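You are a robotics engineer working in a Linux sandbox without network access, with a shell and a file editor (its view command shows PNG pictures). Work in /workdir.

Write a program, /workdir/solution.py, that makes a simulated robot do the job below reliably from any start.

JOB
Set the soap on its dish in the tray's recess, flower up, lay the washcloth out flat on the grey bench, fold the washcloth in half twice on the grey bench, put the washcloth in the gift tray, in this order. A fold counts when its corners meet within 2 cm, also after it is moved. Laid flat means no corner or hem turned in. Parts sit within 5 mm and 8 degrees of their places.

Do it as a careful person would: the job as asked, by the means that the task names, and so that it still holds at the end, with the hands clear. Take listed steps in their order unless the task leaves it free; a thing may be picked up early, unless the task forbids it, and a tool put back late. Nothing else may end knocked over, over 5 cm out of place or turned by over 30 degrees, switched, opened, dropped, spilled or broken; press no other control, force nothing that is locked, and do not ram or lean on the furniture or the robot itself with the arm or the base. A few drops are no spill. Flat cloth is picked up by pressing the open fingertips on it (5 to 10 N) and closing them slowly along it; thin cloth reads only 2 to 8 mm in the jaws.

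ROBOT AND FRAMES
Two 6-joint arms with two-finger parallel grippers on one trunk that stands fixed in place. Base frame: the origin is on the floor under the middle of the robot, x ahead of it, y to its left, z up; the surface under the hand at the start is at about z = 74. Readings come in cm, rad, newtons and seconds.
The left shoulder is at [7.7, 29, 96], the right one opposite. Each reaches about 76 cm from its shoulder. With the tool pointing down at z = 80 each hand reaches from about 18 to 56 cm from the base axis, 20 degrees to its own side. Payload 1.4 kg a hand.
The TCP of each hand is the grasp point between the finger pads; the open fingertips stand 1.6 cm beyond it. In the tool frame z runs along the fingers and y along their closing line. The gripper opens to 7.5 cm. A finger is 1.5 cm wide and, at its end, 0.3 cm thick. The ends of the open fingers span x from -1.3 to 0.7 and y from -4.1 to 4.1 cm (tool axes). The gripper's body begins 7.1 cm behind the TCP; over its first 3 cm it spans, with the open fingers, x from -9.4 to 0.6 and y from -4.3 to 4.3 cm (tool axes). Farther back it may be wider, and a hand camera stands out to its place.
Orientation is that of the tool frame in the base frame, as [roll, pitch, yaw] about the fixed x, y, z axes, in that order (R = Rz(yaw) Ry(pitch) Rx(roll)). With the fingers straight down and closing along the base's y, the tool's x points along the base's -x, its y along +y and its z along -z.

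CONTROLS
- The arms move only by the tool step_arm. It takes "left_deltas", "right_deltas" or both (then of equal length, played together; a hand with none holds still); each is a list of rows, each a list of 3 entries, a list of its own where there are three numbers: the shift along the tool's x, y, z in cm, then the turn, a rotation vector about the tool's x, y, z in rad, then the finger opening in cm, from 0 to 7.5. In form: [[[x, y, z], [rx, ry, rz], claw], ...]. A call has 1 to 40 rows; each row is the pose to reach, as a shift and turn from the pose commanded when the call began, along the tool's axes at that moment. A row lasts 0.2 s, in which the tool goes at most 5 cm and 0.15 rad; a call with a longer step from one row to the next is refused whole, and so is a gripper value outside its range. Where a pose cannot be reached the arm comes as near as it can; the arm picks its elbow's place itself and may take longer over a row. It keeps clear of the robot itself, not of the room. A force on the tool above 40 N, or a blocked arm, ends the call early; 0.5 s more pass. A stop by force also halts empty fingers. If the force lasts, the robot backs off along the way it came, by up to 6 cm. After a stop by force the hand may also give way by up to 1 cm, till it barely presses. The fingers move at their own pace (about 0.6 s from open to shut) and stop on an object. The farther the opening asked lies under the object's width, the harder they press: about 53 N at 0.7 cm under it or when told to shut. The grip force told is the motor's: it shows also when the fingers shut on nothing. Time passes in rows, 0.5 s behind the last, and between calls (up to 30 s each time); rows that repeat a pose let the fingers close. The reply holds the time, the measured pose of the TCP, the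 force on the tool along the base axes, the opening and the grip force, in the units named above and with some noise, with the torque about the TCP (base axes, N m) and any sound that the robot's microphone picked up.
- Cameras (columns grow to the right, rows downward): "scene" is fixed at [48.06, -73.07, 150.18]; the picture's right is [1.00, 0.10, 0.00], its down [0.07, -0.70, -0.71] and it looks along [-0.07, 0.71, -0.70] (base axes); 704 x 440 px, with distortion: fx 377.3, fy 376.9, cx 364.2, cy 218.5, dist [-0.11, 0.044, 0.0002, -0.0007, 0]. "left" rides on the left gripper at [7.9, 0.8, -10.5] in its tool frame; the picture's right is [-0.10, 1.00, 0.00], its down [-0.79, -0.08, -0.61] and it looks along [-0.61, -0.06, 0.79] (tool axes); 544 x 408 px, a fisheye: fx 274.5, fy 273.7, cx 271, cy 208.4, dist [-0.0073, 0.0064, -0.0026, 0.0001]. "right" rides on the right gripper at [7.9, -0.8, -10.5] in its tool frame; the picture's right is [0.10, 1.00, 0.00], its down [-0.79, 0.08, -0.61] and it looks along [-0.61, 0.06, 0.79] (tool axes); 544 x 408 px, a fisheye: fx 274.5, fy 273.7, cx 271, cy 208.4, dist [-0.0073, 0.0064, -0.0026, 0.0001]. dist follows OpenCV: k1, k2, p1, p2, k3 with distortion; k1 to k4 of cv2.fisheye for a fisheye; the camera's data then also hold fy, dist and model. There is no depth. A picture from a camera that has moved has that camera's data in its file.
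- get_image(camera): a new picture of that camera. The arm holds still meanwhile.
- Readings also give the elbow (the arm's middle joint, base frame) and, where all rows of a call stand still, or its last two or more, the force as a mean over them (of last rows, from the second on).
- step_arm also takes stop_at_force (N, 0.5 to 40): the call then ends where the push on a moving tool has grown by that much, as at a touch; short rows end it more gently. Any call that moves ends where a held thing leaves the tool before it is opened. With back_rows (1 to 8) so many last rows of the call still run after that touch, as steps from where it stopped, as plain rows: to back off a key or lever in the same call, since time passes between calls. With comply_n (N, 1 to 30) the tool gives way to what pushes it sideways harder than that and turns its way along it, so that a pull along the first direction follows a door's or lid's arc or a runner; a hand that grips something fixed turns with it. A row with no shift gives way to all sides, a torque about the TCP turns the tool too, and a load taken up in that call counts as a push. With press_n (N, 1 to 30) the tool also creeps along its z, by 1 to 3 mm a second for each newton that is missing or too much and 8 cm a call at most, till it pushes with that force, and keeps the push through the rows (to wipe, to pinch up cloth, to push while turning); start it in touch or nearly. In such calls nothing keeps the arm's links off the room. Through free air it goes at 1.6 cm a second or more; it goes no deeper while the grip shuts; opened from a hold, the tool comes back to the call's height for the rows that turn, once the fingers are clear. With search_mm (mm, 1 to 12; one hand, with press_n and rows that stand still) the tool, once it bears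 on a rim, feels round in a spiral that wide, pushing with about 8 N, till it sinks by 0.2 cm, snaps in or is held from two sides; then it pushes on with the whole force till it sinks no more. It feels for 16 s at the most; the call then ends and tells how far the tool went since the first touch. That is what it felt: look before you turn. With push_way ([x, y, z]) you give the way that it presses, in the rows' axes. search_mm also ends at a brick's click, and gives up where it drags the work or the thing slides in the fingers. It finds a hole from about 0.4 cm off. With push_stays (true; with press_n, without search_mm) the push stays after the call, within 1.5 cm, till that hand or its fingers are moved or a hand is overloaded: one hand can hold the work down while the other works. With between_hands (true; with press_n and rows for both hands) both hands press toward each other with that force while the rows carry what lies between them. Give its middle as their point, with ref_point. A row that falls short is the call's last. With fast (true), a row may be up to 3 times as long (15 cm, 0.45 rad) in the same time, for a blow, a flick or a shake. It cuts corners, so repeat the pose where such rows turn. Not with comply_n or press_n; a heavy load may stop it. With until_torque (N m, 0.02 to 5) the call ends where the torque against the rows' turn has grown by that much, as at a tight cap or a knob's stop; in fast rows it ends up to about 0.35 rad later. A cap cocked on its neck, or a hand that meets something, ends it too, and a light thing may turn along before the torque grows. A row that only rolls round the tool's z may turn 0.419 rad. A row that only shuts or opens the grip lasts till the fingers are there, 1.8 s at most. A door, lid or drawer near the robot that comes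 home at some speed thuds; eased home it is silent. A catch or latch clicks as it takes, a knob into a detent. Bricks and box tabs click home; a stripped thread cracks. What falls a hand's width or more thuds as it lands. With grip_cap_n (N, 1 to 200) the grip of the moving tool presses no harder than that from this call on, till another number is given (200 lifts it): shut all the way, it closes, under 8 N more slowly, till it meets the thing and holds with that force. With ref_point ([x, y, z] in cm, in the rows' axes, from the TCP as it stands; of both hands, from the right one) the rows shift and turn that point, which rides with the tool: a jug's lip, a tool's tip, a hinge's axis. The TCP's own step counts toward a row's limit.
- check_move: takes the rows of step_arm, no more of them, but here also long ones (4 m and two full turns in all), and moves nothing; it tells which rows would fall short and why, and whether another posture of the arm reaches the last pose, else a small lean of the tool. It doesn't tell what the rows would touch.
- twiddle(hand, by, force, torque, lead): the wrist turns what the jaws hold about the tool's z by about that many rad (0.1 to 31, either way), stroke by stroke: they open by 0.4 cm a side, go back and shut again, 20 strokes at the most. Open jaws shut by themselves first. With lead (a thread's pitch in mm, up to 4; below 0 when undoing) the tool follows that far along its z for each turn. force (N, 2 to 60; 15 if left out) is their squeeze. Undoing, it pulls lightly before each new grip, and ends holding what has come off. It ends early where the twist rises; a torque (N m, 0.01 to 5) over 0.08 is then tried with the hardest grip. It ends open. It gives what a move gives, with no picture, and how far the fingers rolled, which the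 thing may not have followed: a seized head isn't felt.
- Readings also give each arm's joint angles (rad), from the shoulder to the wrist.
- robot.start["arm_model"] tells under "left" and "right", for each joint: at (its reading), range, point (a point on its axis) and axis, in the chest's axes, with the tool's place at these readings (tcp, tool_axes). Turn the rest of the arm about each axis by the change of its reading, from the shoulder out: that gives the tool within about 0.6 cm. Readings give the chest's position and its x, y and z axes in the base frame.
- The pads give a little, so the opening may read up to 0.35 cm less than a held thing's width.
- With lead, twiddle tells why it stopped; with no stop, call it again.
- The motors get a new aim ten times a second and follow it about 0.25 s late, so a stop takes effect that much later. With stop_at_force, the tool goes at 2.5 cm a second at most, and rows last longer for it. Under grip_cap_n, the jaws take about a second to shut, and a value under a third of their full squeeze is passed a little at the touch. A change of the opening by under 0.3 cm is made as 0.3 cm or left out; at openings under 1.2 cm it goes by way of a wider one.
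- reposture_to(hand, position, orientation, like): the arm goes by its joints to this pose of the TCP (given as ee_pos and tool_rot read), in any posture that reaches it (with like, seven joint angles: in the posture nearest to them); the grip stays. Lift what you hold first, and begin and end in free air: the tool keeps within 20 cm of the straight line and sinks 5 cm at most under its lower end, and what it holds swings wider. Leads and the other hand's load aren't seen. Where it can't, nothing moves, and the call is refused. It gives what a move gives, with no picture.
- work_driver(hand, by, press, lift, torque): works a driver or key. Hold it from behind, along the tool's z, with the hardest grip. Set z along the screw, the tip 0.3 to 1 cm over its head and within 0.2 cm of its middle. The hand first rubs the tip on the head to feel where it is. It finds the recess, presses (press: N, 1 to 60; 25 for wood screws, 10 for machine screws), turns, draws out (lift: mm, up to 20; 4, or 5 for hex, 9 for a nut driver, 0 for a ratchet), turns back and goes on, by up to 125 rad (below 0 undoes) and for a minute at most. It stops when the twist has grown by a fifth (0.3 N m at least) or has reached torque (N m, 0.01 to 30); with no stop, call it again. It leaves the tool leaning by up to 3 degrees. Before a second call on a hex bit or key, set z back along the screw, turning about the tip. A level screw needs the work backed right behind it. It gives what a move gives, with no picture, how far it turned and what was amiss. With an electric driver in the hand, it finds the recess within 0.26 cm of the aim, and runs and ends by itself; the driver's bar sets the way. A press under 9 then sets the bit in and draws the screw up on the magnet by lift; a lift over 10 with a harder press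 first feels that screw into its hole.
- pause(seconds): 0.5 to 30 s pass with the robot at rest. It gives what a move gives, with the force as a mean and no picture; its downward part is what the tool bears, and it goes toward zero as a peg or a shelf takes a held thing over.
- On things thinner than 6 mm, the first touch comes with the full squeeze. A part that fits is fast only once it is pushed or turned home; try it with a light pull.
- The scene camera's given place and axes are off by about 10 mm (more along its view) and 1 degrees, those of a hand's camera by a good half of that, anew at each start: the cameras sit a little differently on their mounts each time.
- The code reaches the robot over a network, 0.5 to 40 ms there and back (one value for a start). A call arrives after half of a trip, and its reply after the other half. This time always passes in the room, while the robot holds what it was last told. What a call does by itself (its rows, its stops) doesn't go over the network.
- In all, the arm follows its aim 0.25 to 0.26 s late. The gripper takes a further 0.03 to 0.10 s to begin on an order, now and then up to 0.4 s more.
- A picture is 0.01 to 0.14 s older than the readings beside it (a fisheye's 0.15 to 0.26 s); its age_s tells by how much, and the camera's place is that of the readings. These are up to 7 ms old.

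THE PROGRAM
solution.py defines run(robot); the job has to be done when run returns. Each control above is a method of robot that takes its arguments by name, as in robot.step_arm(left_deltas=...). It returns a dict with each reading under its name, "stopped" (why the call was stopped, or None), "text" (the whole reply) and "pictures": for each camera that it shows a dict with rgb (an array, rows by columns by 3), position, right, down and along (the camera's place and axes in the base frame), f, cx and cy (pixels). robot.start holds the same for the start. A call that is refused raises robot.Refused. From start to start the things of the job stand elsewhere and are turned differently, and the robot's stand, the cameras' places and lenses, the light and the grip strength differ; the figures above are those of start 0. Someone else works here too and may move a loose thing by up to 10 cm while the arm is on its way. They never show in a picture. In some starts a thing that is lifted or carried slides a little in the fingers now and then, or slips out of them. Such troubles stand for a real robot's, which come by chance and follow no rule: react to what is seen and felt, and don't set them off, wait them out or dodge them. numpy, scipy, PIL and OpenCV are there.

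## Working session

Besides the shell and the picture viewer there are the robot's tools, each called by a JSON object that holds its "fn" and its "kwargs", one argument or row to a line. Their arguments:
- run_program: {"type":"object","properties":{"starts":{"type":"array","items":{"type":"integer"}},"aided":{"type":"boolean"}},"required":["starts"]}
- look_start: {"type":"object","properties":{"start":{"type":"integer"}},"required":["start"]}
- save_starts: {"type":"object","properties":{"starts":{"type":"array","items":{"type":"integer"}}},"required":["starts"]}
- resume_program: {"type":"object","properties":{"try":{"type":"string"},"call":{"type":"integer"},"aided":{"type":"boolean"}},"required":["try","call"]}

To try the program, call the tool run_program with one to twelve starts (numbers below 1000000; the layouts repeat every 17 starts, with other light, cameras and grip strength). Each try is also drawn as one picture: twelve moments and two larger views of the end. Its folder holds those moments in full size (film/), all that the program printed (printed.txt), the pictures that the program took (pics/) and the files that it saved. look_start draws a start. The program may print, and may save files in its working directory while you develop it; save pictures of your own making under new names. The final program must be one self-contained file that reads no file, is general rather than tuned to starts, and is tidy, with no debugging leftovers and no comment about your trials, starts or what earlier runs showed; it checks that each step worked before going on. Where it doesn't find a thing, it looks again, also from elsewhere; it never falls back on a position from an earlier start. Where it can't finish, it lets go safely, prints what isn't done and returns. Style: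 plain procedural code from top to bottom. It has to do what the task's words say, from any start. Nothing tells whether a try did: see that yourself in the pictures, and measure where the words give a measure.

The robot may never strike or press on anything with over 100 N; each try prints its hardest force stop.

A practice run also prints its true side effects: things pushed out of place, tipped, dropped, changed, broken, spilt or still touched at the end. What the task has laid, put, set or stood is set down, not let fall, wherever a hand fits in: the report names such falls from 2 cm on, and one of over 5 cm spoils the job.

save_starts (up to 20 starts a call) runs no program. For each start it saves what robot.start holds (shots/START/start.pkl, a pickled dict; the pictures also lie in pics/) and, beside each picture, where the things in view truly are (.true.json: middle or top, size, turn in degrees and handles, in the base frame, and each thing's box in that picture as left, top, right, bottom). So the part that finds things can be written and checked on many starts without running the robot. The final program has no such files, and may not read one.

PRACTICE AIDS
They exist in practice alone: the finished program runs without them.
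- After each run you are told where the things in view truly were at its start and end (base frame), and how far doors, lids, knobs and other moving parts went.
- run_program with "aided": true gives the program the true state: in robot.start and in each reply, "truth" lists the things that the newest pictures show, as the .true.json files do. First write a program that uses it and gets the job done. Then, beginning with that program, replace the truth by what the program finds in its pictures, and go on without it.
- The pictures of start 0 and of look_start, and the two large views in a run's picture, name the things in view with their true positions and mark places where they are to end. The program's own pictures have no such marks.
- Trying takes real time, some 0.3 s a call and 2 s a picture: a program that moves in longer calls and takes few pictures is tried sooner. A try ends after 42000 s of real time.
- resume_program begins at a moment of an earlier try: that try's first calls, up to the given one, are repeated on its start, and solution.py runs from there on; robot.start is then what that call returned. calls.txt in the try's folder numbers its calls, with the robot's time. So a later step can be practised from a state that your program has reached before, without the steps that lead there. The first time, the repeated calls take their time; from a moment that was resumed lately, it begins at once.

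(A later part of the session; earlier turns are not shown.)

View /workdir/viz/m0.png

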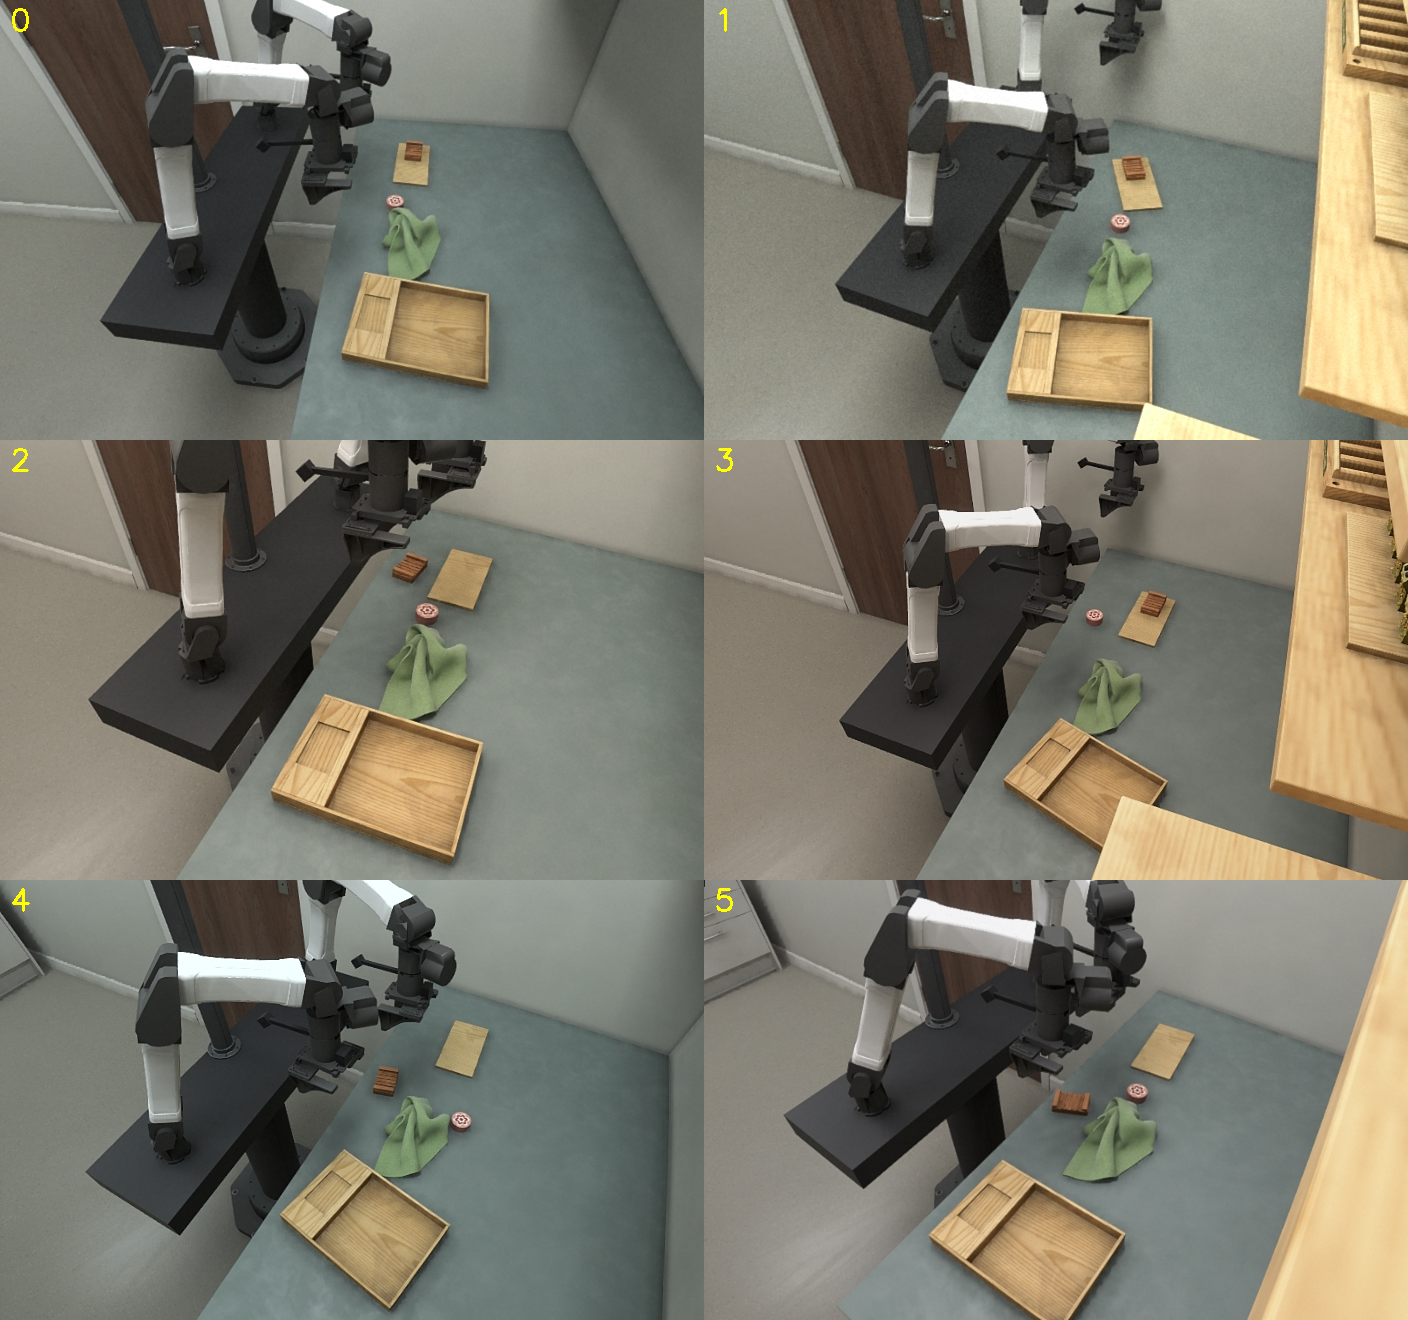

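View /workdir/viz/m1.png

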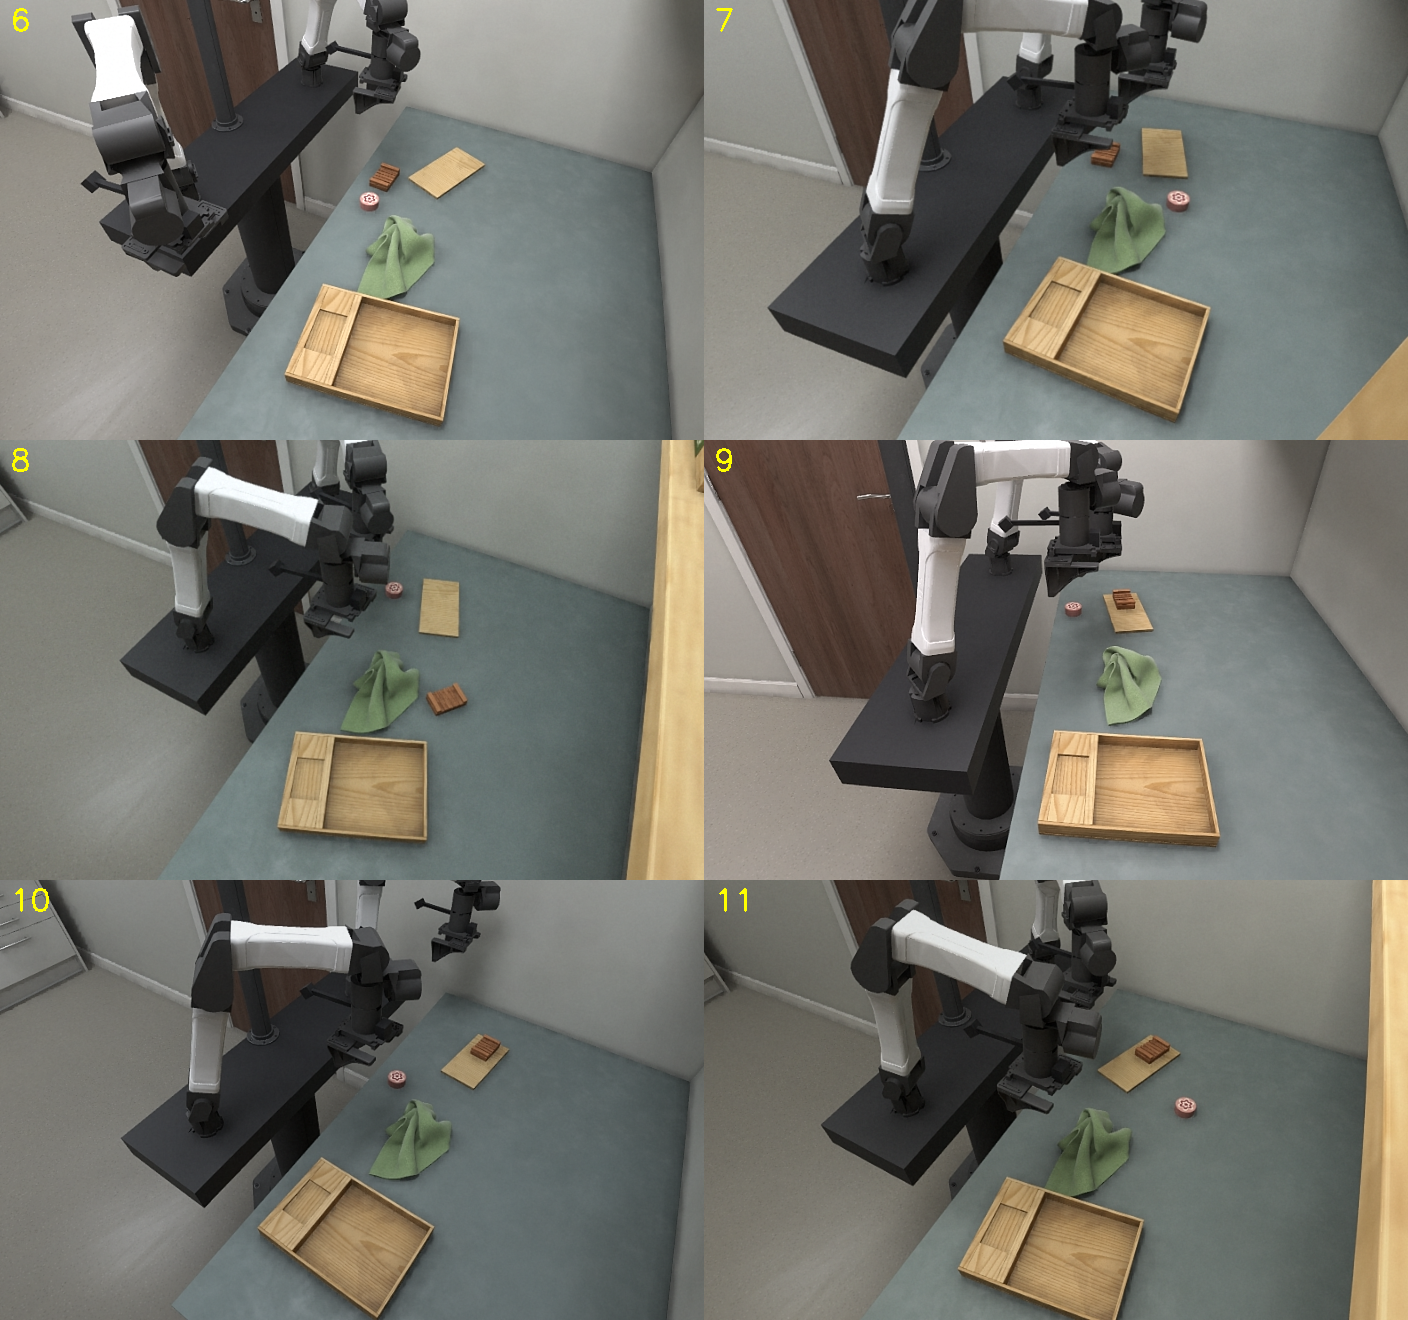

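View /workdir/viz/m2.png

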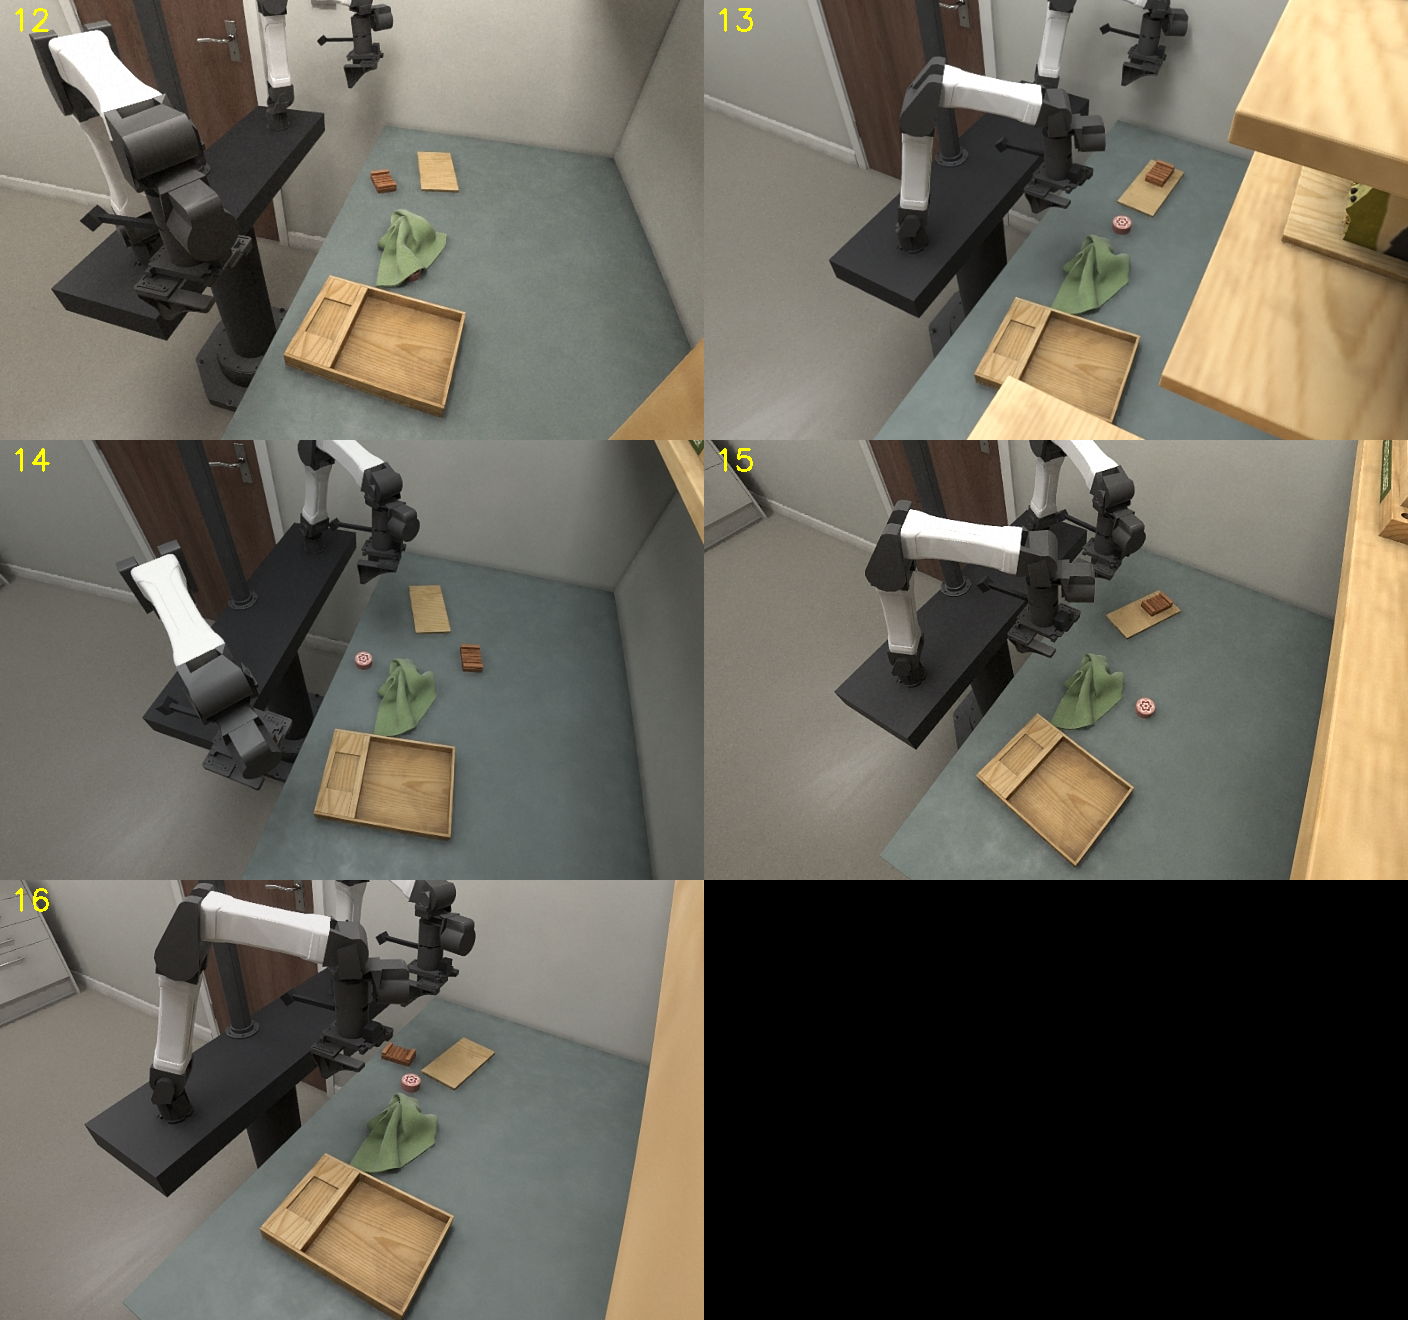

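```bash
cd /workdir; mkdir -p dev; cat > dev/kin.py <<'E'
import numpy as np, pickle
from scipy.spatial.transform import Rotation as Rot
def fk(model,q,chest=np.array([0,0,96.])):
    R=np.eye(3); t=np.zeros(3); pts=[]
    for a,p,ax,qq in zip(model['at'],model['point'],model['axis'],q):
        p=np.array(p); ax=np.array(ax)
        pts.append(R@p+t+chest)
        if not ax.any(): continue
        Rj=Rot.from_rotvec(ax/np.linalg.norm(ax)*(qq-a)).as_matrix()
        t=t+R@(p-Rj@p); R=R@Rj
    return R@np.array(model['tcp'])+t+chest, R@np.array(model['tool_axes']).T, pts
if __name__=='__main__':
    np.set_printoptions(precision=3,suppress=True)
    for s in (0,1,6):
        d=pickle.load(open(f'shots/{s}/start.pkl','rb'))
        for h in('left','right'):
            m=d['arm_model'][h]
            p,R,pts=fk(m,[0,0,0,np.pi/2,np.pi/2,np.pi/2,0])
            print(s,h,p,R.round(3).tolist());print(np.array(pts).round(2).tolist()); print(np.array(m['axis']).round(2).tolist())
    import json
    for s in range(17):
        t=json.load(open(f'shots/{s}/pics/000_scene.true.json'))
        print(s,[(x['name'][:6],x.get('tilt')) for x in t['things'] if x.get('tilt')],end=';')
E
python3 dev/kin.py
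python3 - <<'E'
import cv2,pickle,numpy as np
def ld(s,c): return pickle.load(open(f'/workdir/shots/{s}/start.pkl','rb'))['pictures'][c]['rgb'][:,:,::-1]
a=cv2.resize(ld(2,'scene')[90:430,250:550],None,fx=3,fy=3,interpolation=cv2.INTER_CUBIC)
b=cv2.resize(ld(2,'left'),None,fx=1.25,fy=1.25,interpolation=cv2.INTER_CUBIC)
c=cv2.resize(ld(2,'right'),None,fx=1.25,fy=1.25,interpolation=cv2.INTER_CUBIC)
cv2.imwrite('/workdir/viz/a.png',np.hstack([a,np.vstack([b,c])]))
E
```

```text
0 left [ 28.098  30.007 104.369] [[-1.0, -0.0, 0.0], [-0.0, 1.0, 0.0], [-0.0, 0.0, -1.0]]
[[6.0, 30.0, 91.91], [8.0, 30.0, 96.0], [8.0, 30.0, 96.0], [8.0, 30.0, 122.4], [32.5, 30.0, 128.4], [36.45, 30.0, 121.0], [32.5, 30.0, 117.47]]
[[0.0, 0.0, -1.0], [0.48, 0.87, 0.0], [0.0, 0.0, 0.0], [0.48, 0.87, 0.0], [0.48, 0.87, 0.0], [0.87, -0.48, 0.01], [-0.01, 0.0, 1.0]]
0 right [ 28.097 -30.004 104.371] [[-1.0, -0.0, 0.0], [-0.0, 1.0, -0.0], [-0.0, -0.0, -1.0]]
[[6.0, -30.0, 91.91], [8.0, -30.0, 96.0], [8.0, -30.0, 96.0], [8.0, -30.0, 122.4], [32.5, -29.99, 128.4], [36.45, -30.0, 121.0], [32.5, -30.0, 117.47]]
[[0.0, 0.0, 1.0], [-0.52, 0.85, 0.0], [0.0, 0.0, 0.0], [-0.52, 0.85, 0.0], [-0.52, 0.85, 0.0], [-0.85, -0.52, 0.0], [-0.0, -0.0, -1.0]]
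1 left [ 28.102  30.001 104.372] [[-1.0, 0.0, 0.0], [0.0, 1.0, 0.0], [0.0, 0.0, -1.0]]
[[6.0, 30.0, 91.91], [8.0, 30.0, 96.0], [8.0, 30.0, 96.0], [8.0, 30.0, 122.4], [32.5, 30.0, 128.4], [36.45, 30.0, 121.0], [32.5, 29.99, 117.47]]
[[0.0, 0.0, -1.0], [-0.52, 0.85, 0.0], [0.0, 0.0, 0.0], [-0.52, 0.85, 0.0], [-0.52, 0.85, 0.0], [0.85, 0.52, 0.0], [0.0, -0.01, 1.0]]
1 right [ 28.094 -30.    104.372] [[-1.0, -0.0, -0.0], [-0.0, 1.0, 0.0], [0.0, 0.0, -1.0]]
[[6.0, -30.0, 91.91], [8.0, -29.99, 96.0], [8.0, -29.99, 96.0], [8.0, -29.99, 122.4], [32.5, -29.99, 128.4], [36.45, -29.99, 121.0], [32.5, -30.0, 117.47]]
[[0.0, 0.0, 1.0], [-0.51, 0.86, 0.0], [0.0, 0.0, 0.0], [-0.51, 0.86, 0.0], [-0.51, 0.86, 0.0], [-0.86, -0.51, -0.0], [0.0, 0.01, -1.0]]
6 left [ 28.107  30.003 104.371] [[-1.0, -0.0, 0.0], [-0.0, 1.0, -0.0], [-0.0, -0.0, -1.0]]
[[6.0, 30.0, 91.91], [8.0, 30.0, 96.0], [8.0, 30.0, 96.0], [8.0, 29.99, 122.4], [32.5, 29.99, 128.4], [36.46, 30.0, 121.0], [32.51, 30.0, 117.47]]
[[0.0, 0.0, -1.0], [0.55, 0.84, 0.0], [0.0, 0.0, 0.0], [0.55, 0.84, 0.0], [0.55, 0.84, 0.0], [0.84, -0.55, 0.01], [-0.0, 0.01, 1.0]]
6 right [ 28.094 -30.002 104.363] [[-1.0, 0.0, -0.0], [0.0, 1.0, -0.0], [0.0, -0.0, -1.0]]
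[[6.0, -30.0, 91.91], [8.0, -30.0, 96.0], [8.0, -30.0, 96.0], [8.0, -30.0, 122.4], [32.5, -30.0, 128.4], [36.45, -30.0, 121.0], [32.5, -29.99, 117.47]]
[[0.0, 0.0, 1.0], [0.66, 0.75, 0.0], [0.0, 0.0, 0.0], [0.66, 0.75, 0.0], [0.66, 0.75, 0.0], [-0.75, 0.66, -0.0], [0.0, -0.01, -1.0]]
0 [];1 [];2 [];3 [];4 [];5 [];6 [];7 [];8 [];9 [];10 [];11 [];12 [];13 [];14 [];15 [];16 [];
```

View /workdir/viz/a.png

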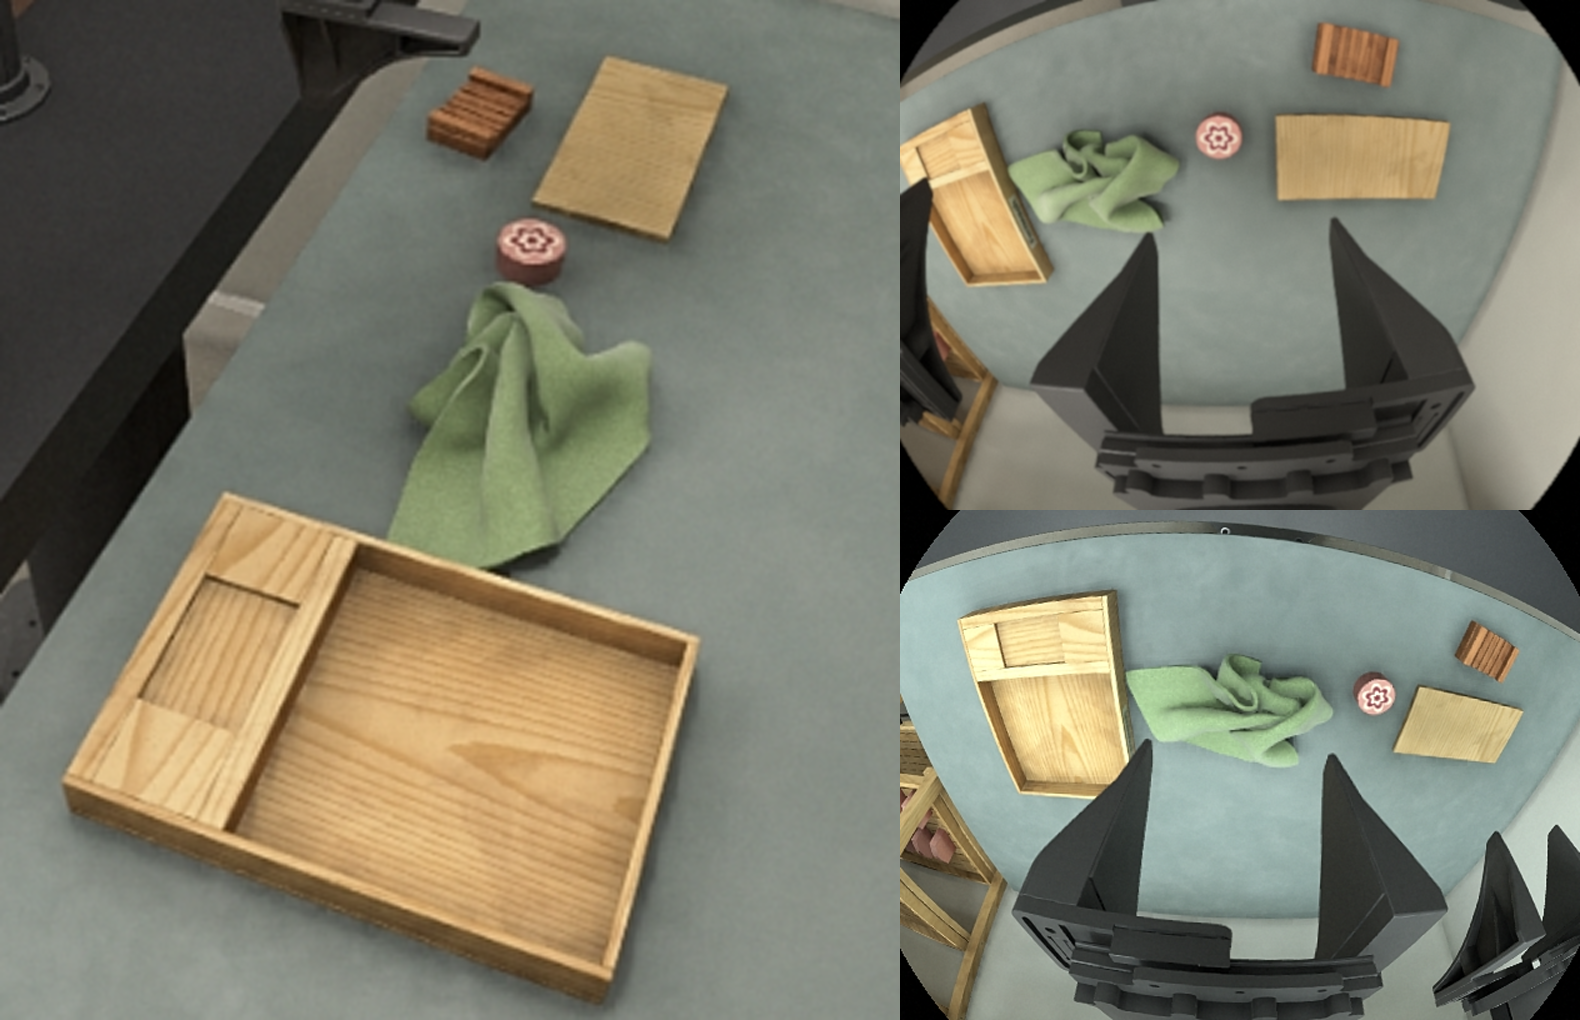

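```bash
cd /workdir; cat > dev/lib0.py <<'E'
import numpy as np, cv2, pickle, time
from scipy.spatial.transform import Rotation as Rot
np.set_printoptions(precision=2,suppress=True,linewidth=160)
S={}
LOG=[]
DOWN=np.diag([-1.,1,-1])
BASE={'left':np.array([6.,30]),'right':np.array([6.,-30])}
def rv(v): return Rot.from_rotvec(v).as_matrix()
def begin(robot):
    S['robot']=robot; S['r']=robot.start
    S['cmd']={h:pose(h) for h in BASE}
    S['gap']={h:(7.5 if robot.start[h+'_finger_force']<5 else 0) for h in BASE}
def pose(h):
    r=S['r']; return np.array(r[h+'_ee_pos']), Rot.from_euler('xyz',r[h+'_tool_rot']).as_matrix()
def ori(h,p,yaw=None,tilt=0):
    d=np.array(p[:2])-BASE[h]; a=np.arctan2(d[1],d[0])
    if yaw is None: yaw=np.degrees(a)
    return rv(np.radians(tilt)*np.array([np.sin(a),-np.cos(a),0]))@rv([0,0,np.radians(yaw)])@DOWN
def ik(h,p,R):
    W=np.array(p)-4.4*R[:,0]-16.63*R[:,2]
    d=W[:2]-BASE[h]; a=np.arctan2(d[1],d[0]); u=np.array([np.cos(a),np.sin(a),0]); n=np.array([-u[1],u[0],0])
    z=R[:,2]; s=np.arctan2(z@u,-z[2])
    r=np.hypot(*d)-2-7.4*np.sin(s); hh=W[2]+7.4*np.cos(s)-96
    L=np.hypot(r,hh); l1,l2=26.4,25.224
    if L>l1+l2 or L<5: return None
    e=np.arccos((L*L-l1*l1-l2*l2)/(2*l1*l2))
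    q2=np.arctan2(r,hh)-np.arctan2(l2*np.sin(e),l1+l2*np.cos(e)); q3=e+0.2402
    q4=np.pi-s-q2-q3; q5=np.arcsin(z@n)
    ax=u*np.cos(s)+np.array([0,0,np.sin(s)])
    q6=np.arctan2(-R[:,0]@np.cross(ax,z),-R[:,0]@ax)
    return np.array([a,q2,q3,q4,q5,q6])
def note(r,tag):
    S['r']={**S['r'],**r}
    LOG.append({'tag':tag,**{k:v for k,v in r.items()},'cmd':dict(S['cmd'])})
def play(paths,tag='',**kw):
    """paths: hand -> list of (p,R,gap) absolute commanded poses"""
    n=max(len(v) for v in paths.values())
    for i in range(0,n,40):
        a={}
        for h,v in paths.items():
            v=(list(v)+[v[-1]]*(n-len(v)))[i:i+40]
            p0,R0=S['cmd'][h]
            a[h+'_deltas']=[[(R0.T@(p-p0)).tolist(),Rot.from_matrix(R0.T@R).as_rotvec().tolist(),float(g)] for p,R,g in v]
            S['cmd'][h]=(np.array(v[-1][0]),v[-1][1]); S['gap'][h]=v[-1][2]
        r=S['robot'].step_arm(**a,**kw); note(r,tag)
        if r['stopped']:
            print('STOP',tag,r['stopped'])
            for h in paths: S['cmd'][h]=pose(h)
            break
    return r
def line(h,p,R=None,gap=None,step=3,n=None,start=None):
    p0,R0=start or S['cmd'][h]; p=np.array(p,float)
    if R is None: R=R0
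    if gap is None: gap=S['gap'][h]
    w=Rot.from_matrix(R0.T@R).as_rotvec()
    if n is None: n=int(max(1,np.ceil(np.linalg.norm(p-p0)/step),np.ceil(np.linalg.norm(w)/0.13)))
    return [(p0+(p-p0)*t,R0@rv(w*t),gap) for t in np.arange(1,n+1)/n]
def go(h,p,R=None,gap=None,step=3,tag='',**kw):
    return play({h:line(h,p,R,gap,step)},tag,**kw)
def grip(h,gap,**kw):
    p,R=S['cmd'][h]; return play({h:[(p,R,gap)]},'grip',**kw)
def show(h,tag=''):
    p,R=pose(h); c,C=S['cmd'][h]; r=S['r']
    print(tag,h,'t',r['time_s'],'p',p,'err',p-c,'rot',np.degrees(Rot.from_matrix(R@C.T).as_rotvec()),'F',r[h+'_contact_force'],'gap',r[h+'_finger_gap'],r[h+'_finger_force'])
def snap(c,tag=''):
    r=S['robot'].get_image(camera=c); note(r,tag); return r['pictures'][c]
def dump(): pickle.dump(LOG,open('log.pkl','wb'))
def truth(name):
    for l in LOG[::-1]+[S['robot'].start]:
        t=l.get('truth')
        if isinstance(t,dict): t=t.get('things')
        for x in t or []:
            if x['name']==name: return x
E
cat > dev/e1.py <<'E'
def run(robot):
    begin(robot)
    print(robot.start.get('truth'))
    print(dir(robot))
    try:
        go('left',[30,30,100],ori('left',[30,30])); show('left'); print(S['r']['text']); print(list(LOG[-1]['pictures']))
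        for p,yaw,t in [([48,-31,92],0,0),([48,-31,85],0,0),([45.4,-30,80],-7,0),([55,-31,88],0,20),([60,-31,85],0,30),([48,-31,88],40,10),([48,-31,88],-40,10),([50,-15,88],None,10),([52,-5,88],None,25)]:
            R=ori('right',p,yaw,t); print(ik('right',p,R))
            go('right',p,R); show('right'); print(S['r']['right_joint angles']); snap('right')
        print(S['r']['text'])
        snap('scene')
        go('right',[35,-30,100],ori('right',[35,-30]))
        for p,yaw,t in [([54,34.5,88],0,15),([54,34.5,81],0,15),([48.8,8.3,88],None,15),([48.8,8.3,80],None,15),([52,0,88],None,25)]:
            R=ori('left',p,yaw,t); print(ik('left',p,R))
            go('left',p,R); show('left'); print(S['r']['left_joint angles']); snap('left')
        go('left',[39,20,88],ori('left',[39,20]))
        go('left',[39,20,78],gap=7.5); show('left')
        go('left',[39,20,74],step=0.3,stop_at_force=5); show('left'); print(S['r']['text'])
        snap('left'); snap('scene')
        play({'left':[(*S['cmd']['left'],7.5)]*10},press_n=7); show('left'); print(S['r']['text'])
        snap('left')
        grip('left',0); show('left'); snap('left')
        go('left',S['cmd']['left'][0]+[0,0,10]); show('left')
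    finally: dump()
E
cat dev/lib0.py dev/e1.py > solution.py
```

```text
(no output)
```

{"fn": "run_program", "kwargs": {
  "starts": [0],
  "aided": true
}}

```text
start 0: the program ran to its end; ended at 40 s after 41 calls; force stops 0; side effects: none; picture: runs/003_start0/film.png
truly, at the start (base frame, cm): wooden gift tray middle [55.9, -31.4, 75.7], turned 173.0 degrees; soap dish middle [54.0, 34.5, 76.1], turned -3.0 degrees; round soap middle [48.8, 8.3, 75.2], turned -11.0 degrees; washcloth middle [52.7, -4.7, 76.4], its own corners [[55.6, 1.1, 74.3], [46.8, -4.0, 74.3], [49.0, -19.6, 75.3], [58.9, 1.4, 74.3]], 31% lying open; grey bench top [73.5, -3.5, 74.0], turned -90.0 degrees; gift tray top [60.1, -31.9, 74.6], turned 173.0 degrees; dish board middle [53.7, 29.5, 74.4], turned -93.0 degrees
truly, at the end (base frame, cm): wooden gift tray middle [55.9, -31.4, 75.7], turned 173.0 degrees; soap dish middle [54.0, 34.5, 76.1], turned -3.0 degrees; round soap middle [48.8, 8.3, 75.2], turned -11.0 degrees; washcloth middle [52.7, -4.7, 76.4], its own corners [[55.6, 1.1, 74.3], [46.8, -4.0, 74.3], [49.0, -19.6, 75.3], [58.9, 1.4, 74.3]], 31% lying open; grey bench top [73.5, -3.5, 74.0], turned -90.0 degrees; gift tray top [60.1, -31.9, 74.6], turned 173.0 degrees; dish board middle [53.7, 29.5, 74.4], turned -93.0 degrees
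0.829, 0.918, 1.569, 0.002]
 left t 32.2 p [39.14 19.98 78.11] err [ 0.14 -0.02  0.11] rot [-0.39 -0.18  0.04] F [-1.4, 1.4, 2.2] gap 7.5 0.0
STOP  stopped in row 11 (left hand): the force on the tool changed by as much as was asked; the commanded pose now lies on the row's line, as far along as the tool got
 left t 35.1 p [39.05 20.04 75.59] err [0. 0. 0.] rot [0. 0. 0.] F [0.4, 0.1, 1.2] gap 7.5 0.1
time_s: 35.1
left_ee_pos: [39.05, 20.04, 75.59]
left_tool_rot: [-3.136, 0.003, 2.851]
left_contact_force: [0.4, 0.1, 1.2]
left_moment: [-0.05, 0.0, -0.02]
left_finger_gap: 7.5
left_finger_force: 0.1
left_joint angles: [0.29, 0.721, 0.0, 1.785, 0.63, 1.566, -0.002]
left_elbow: [24.59, 24.4, 115.79]
right_ee_pos: [35.12, -30.04, 99.76]
right_tool_rot: [-3.141, 0.0, 3.138]
right_contact_force: [0.2, 0.2, 0.5]
right_moment: [0.02, 0.0, -0.02]
right_finger_gap: 7.5
right_finger_force: 0.1
right_joint angles: [0.0, 0.244, 0.0, 1.48, 1.417, 1.571, 0.002]
right_elbow: [14.4, -29.99, 121.61]
left joints allow a turn about the tool's z of: [2.094, -2.094]
chest position: [-0.0, -0.0, 96.0]
chest axes: [[1.0, 0.0, 0.0], [0.0, 1.0, 0.0], [0.0, 0.0, 1.0]]
stopped in row 11 (left hand): the force on the tool changed by as much as was asked; the commanded pose now lies on the row's line, as far along as the tool got
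 left t 37.7 p [39.02 20.01 75.43] err [-0.03 -0.03 -0.16] rot [ 0.07  0.04 -0.17] F [0.4, 1.0, 9.7] gap 7.49 0.1
time_s: 37.7
left_ee_pos: [39.02, 20.01, 75.43]
left_tool_rot: [-3.137, 0.002, 2.848]
left_contact_force: [0.4, 1.0, 9.7]
left_mean force: [-1.52, 1.1, 9.11]
left_moment: [-0.28, 0.11, 0.0]
left_finger_gap: 7.49
left_finger_force: 0.1
left_joint angles: [0.291, 0.728, 0.0, 1.782, 0.63, 1.566, -0.002]
left_elbow: [24.7, 24.4, 115.69]
right_ee_pos: [35.12, -30.04, 99.76]
right_tool_rot: [-3.141, 0.0, 3.138]
right_contact_force: [0.6, -0.4, 0.5]
right_mean force: [0.52, 0.24, 0.07]
right_moment: [0.0, -0.04, 0.0]
right_finger_gap: 7.5
right_finger_force: 0.1
right_joint angles: [0.0, 0.244, 0.0, 1.48, 1.417, 1.571, 0.002]
right_elbow: [14.4, -29.99, 121.61]
left joints allow a turn about the tool's z of: [2.094, -2.094]
chest position: [-0.01, -0.0, 96.0]
chest axes: [[1.0, 0.0, 0.0001], [0.0, 1.0, 0.0], [-0.0001, 0.0, 1.0]]
 left t 38.9 p [38.92 19.72 75.4 ] err [-0.13 -0.32 -0.19] rot [-0.73  0.58  0.06] F [-0.7, -1.0, 8.8] gap 0.0 40.7
 left t 40.2 p [38.93 19.88 84.85] err [-0.12 -0.16 -0.74] rot [-0.08  0.32 -0.06] F [0.1, -0.1, -2.0] gap 0.0 40.6
```

```bash
cd /workdir; ls runs/003_start0 runs/003_start0/pics | head -30; cut -c1-260 runs/003_start0/printed.txt | grep -v '^left_\|^right_\|^chest' | head -70; head -5 runs/003_start0/calls.txt | cut -c1-200
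cat > dev/sheet.py <<'E'
import sys,pickle,cv2,numpy as np
def sheet(ims,cols,path,w=None):
    if w: ims=[cv2.resize(i,(w,int(w*0.75)),interpolation=cv2.INTER_AREA) for i in ims]
    H=max(i.shape[0] for i in ims); W=max(i.shape[1] for i in ims)
    rows=(len(ims)+cols-1)//cols; o=np.zeros((rows*H,cols*W,3),np.uint8)
    for k,i in enumerate(ims): o[k//cols*H:k//cols*H+i.shape[0],k%cols*W:k%cols*W+i.shape[1]]=i
    cv2.imwrite(path,o)
def pics(run):
    L=pickle.load(open(run+'/log.pkl','rb'))
    return [(c,p,l) for l in L for c,p in l.get('pictures',{}).items()]
if __name__=='__main__':
    P=pics(sys.argv[1]); idx=eval(sys.argv[2]) if len(sys.argv)>2 and sys.argv[2]!='all' else range(len(P))
    ims=[]
    for k in idx:
        c,p,l=P[k]; im=p['rgb'][:,:,::-1].copy(); cv2.putText(im,f"{k} {c} {l['tag']}",(5,25),0,0.8,(0,255,255),2); ims.append(im)
    print(len(P))
    sheet(ims,int(sys.argv[3]) if len(sys.argv)>3 else 3,'/workdir/viz/a.png',int(sys.argv[4]) if len(sys.argv)>4 else None)
E
python3 dev/sheet.py runs/003_start0 "[0,1,2,4,5,8,10,11,13]"
```

```text
runs/003_start0:
calls.txt
film
film.png
log.pkl
pics
printed.txt
solution.py

runs/003_start0/pics:
000_left.json
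000_left.png
000_right.json
000_right.png
000_scene.json
000_scene.png
003_right.json
003_right.png
006_right.json
006_right.png
008_right.json
008_right.png
010_right.json
010_right.png
012_right.json
012_right.png
015_right.json
015_right.png
017_right.json
017_right.png
[{'name': 'wooden gift tray', 'centre': [55.9, -31.4, 75.7], 'size': [29.6, 21.2, 3.4], 'yaw': 173.0, 'tilt': 0, 'foot_top_z': [74.0, 77.4]}, {'name': 'soap dish', 'centre': [54.0, 34.5, 76.1], 'size': [5.6, 8.6, 2.5], 'yaw': -3.0, 'tilt': 0, 'foot_top_z': [74
['Refused', '__class__', '__delattr__', '__dict__', '__dir__', '__doc__', '__eq__', '__firstlineno__', '__format__', '__ge__', '__getattr__', '__getattribute__', '__getstate__', '__gt__', '__hash__', '__init__', '__init_subclass__', '__le__', '__lt__', '__modu
 left t 1.8 p [30.15 30.2  99.99] err [ 0.15  0.2  -0.01] rot [ 0.26 -0.17  0.38] F [-2.2, -1.2, -1.2] gap 7.5 0.1
time_s: 1.8
left joints allow a turn about the tool's z of: [2.094, -2.094]
[]
[-0.02  0.82  0.91  1.41  0.    0.02]
 right t 4.1 p [ 47.75 -31.    92.02] err [-0.25  0.    0.02] rot [-0.38  0.12 -0.32] F [-8.7, 1.2, -2.2] gap 7.5 0.0
[-0.019, 0.808, 0.0, 0.932, 1.405, 1.578, -0.014]
[-0.02  0.84  1.16  1.15  0.    0.02]
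 right t 5.3 p [ 48.02 -30.96  85.18] err [0.02 0.04 0.18] rot [-0.38  0.   -0.21] F [1.4, 0.2, 2.6] gap 7.5 0.1
[-0.017, 0.836, 0.0, 1.154, 1.152, 1.578, -0.014]
[-0.01  0.79  1.45  0.9   0.   -0.11]
 right t 6.4 p [ 45.4  -29.96  79.83] err [ 0.    0.04 -0.17] rot [-0.07  0.18  0.43] F [0.0, -0.2, -0.4] gap 7.5 0.0
[-0.01, 0.799, 0.0, 1.443, 0.902, 1.573, 0.105]
[-0.02  0.75  1.2   0.85 -0.    0.02]
 right t 8.0 p [ 54.85 -30.89  87.82] err [-0.15  0.11 -0.18] rot [-0.06  0.4  -0.3 ] F [-3.8, 0.1, -1.2] gap 7.5 0.0
[-0.016, 0.747, 0.0, 1.199, 0.853, 1.576, -0.01]
[-0.02  0.82  1.23  0.57 -0.    0.02]
 right t 8.9 p [ 59.77 -31.    85.03] err [-0.23  0.    0.03] rot [ 0.    0.32 -0.2 ] F [-8.5, 0.5, 0.5] gap 7.5 0.0
[-0.016, 0.815, 0.0, 1.237, 0.572, 1.573, -0.014]
[ 0.04  0.59  1.45  0.93 -0.01  0.65]
 right t 10.7 p [ 48.1  -30.94  87.92] err [ 0.1   0.06 -0.08] rot [ 0.38 -0.23 -0.1 ] F [7.1, -0.5, -0.9] gap 7.5 0.1
[0.044, 0.59, 0.0, 1.452, 0.923, 1.576, -0.653]
[-0.09  0.59  1.44  0.93  0.01 -0.61]
 right t 13.5 p [ 47.9  -30.97  87.84] err [-0.1   0.03 -0.16] rot [-0.18  0.23  0.36] F [5.5, -0.1, -0.2] gap 7.5 0.1
[-0.087, 0.595, 0.0, 1.447, 0.93, 1.562, 0.606]
[0.33 0.83 1.04 1.1  0.   0.  ]
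 right t 15.7 p [ 50.   -14.87  87.89] err [ 0.    0.13 -0.11] rot [ 0.4  -0.2  -0.34] F [-4.5, -1.2, -0.1] gap 7.5 0.0
[0.33, 0.824, 0.0, 1.049, 1.087, 1.567, 0.009]
[ 0.5   0.81  1.11  0.79 -0.   -0.  ]
 right t 17.1 p [51.82 -4.85 87.93] err [-0.18  0.15 -0.07] rot [ 0.3   0.38 -0.04] F [-2.3, -1.2, 0.6] gap 7.5 0.1
[0.499, 0.81, 0.0, 1.105, 0.796, 1.564, 0.005]
taken
[ 0.08  0.81  1.08  0.99  0.   -0.09]
 left t 22.4 p [54.2  34.49 88.17] err [ 0.2  -0.01  0.17] rot [-0.02 -0.59  0.27] F [-8.8, -1.8, -1.4] gap 7.5 0.1
[-0.086, 0.805, 0.0, 1.077, 0.988, 1.573, -0.08]
[ 0.08  0.87  1.25  0.76  0.   -0.09]
 left t 23.6 p [53.95 34.56 81.14] err [-0.05  0.06  0.14] rot [-0.02 -0.08  0.27] F [-0.1, -0.1, 0.9] gap 7.5 0.0
[-0.087, 0.866, 0.0, 1.253, 0.759, 1.573, -0.082]
[-0.47  0.8   1.1   0.99 -0.    0.  ]
 left t 26.2 p [48.77  8.3  88.02] err [-0.03  0.    0.02] rot [-0.05 -0.18 -0.01] F [7.0, -2.5, 0.5] gap 7.5 0.0
[0.469, 0.791, 0.0, 1.108, 0.977, 1.571, 0.0]
[-0.47  0.88  1.28  0.72 -0.    0.  ]
 left t 27.4 p [48.74  8.25 80.29] err [-0.06 -0.05  0.29] rot [-0.05 -0.18 -0.01] F [0.2, -0.2, 1.8] gap 7.5 0.1
[0.471, 0.867, 0.0, 1.285, 0.724, 1.571, 0.002]
[-0.58  0.95  0.84  0.91 -0.    0.  ]
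 left t 28.7 p [52.12  0.09 87.99] err [ 0.12  0.09 -0.01] rot [0.03 0.21 0.27] F [-8.7, 5.2, -0.9] gap 7.5 0.1
[0.574, 0.962, 0.0, 0.829, 0.918, 1.569, 0.002]
 left t 32.2 p [39.14 19.98 78.11] err [ 0.14 -0.02  0.11] rot [-0.39 -0.18  0.04] F [-1.4, 1.4, 2.2] gap 7.5 0.0
STOP  stopped in row 11 (left hand): the force on the tool changed by as much as was asked; the commanded pose now lies on the row's line, as far along as the tool got
 left t 35.1 p [39.05 20.04 75.59] err [0. 0. 0.] rot [0. 0. 0.] F [0.4, 0.1, 1.2] gap 7.5 0.1
time_s: 35.1
left joints allow a turn about the tool's z of: [2.094, -2.094]
stopped in row 11 (left hand): the force on the tool changed by as much as was asked; the commanded pose now lies on the row's line, as far along as the tool got
 left t 37.7 p [39.02 20.01 75.43] err [-0.03 -0.03 -0.16] rot [ 0.07  0.04 -0.17] F [0.4, 1.0, 9.7] gap 7.49 0.1
time_s: 37.7
left joints allow a turn about the tool's z of: [2.094, -2.094]
 left t 38.9 p [38.92 19.72 75.4 ] err [-0.13 -0.32 -0.19] rot [-0.73  0.58  0.06] F [-0.7, -1.0, 8.8] gap 0.0 40.7
 left t 40.2 p [38.93 19.88 84.85] err [-0.12 -0.16 -0.74] rot [-0.08  0.32 -0.06] F [0.1, -0.1, -2.0] gap 0.0 40.6
1 1.8 s step_arm
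2 4.1 s step_arm
3 4.2 s get_image
4 5.3 s step_arm
5 5.3 s get_image
19
```

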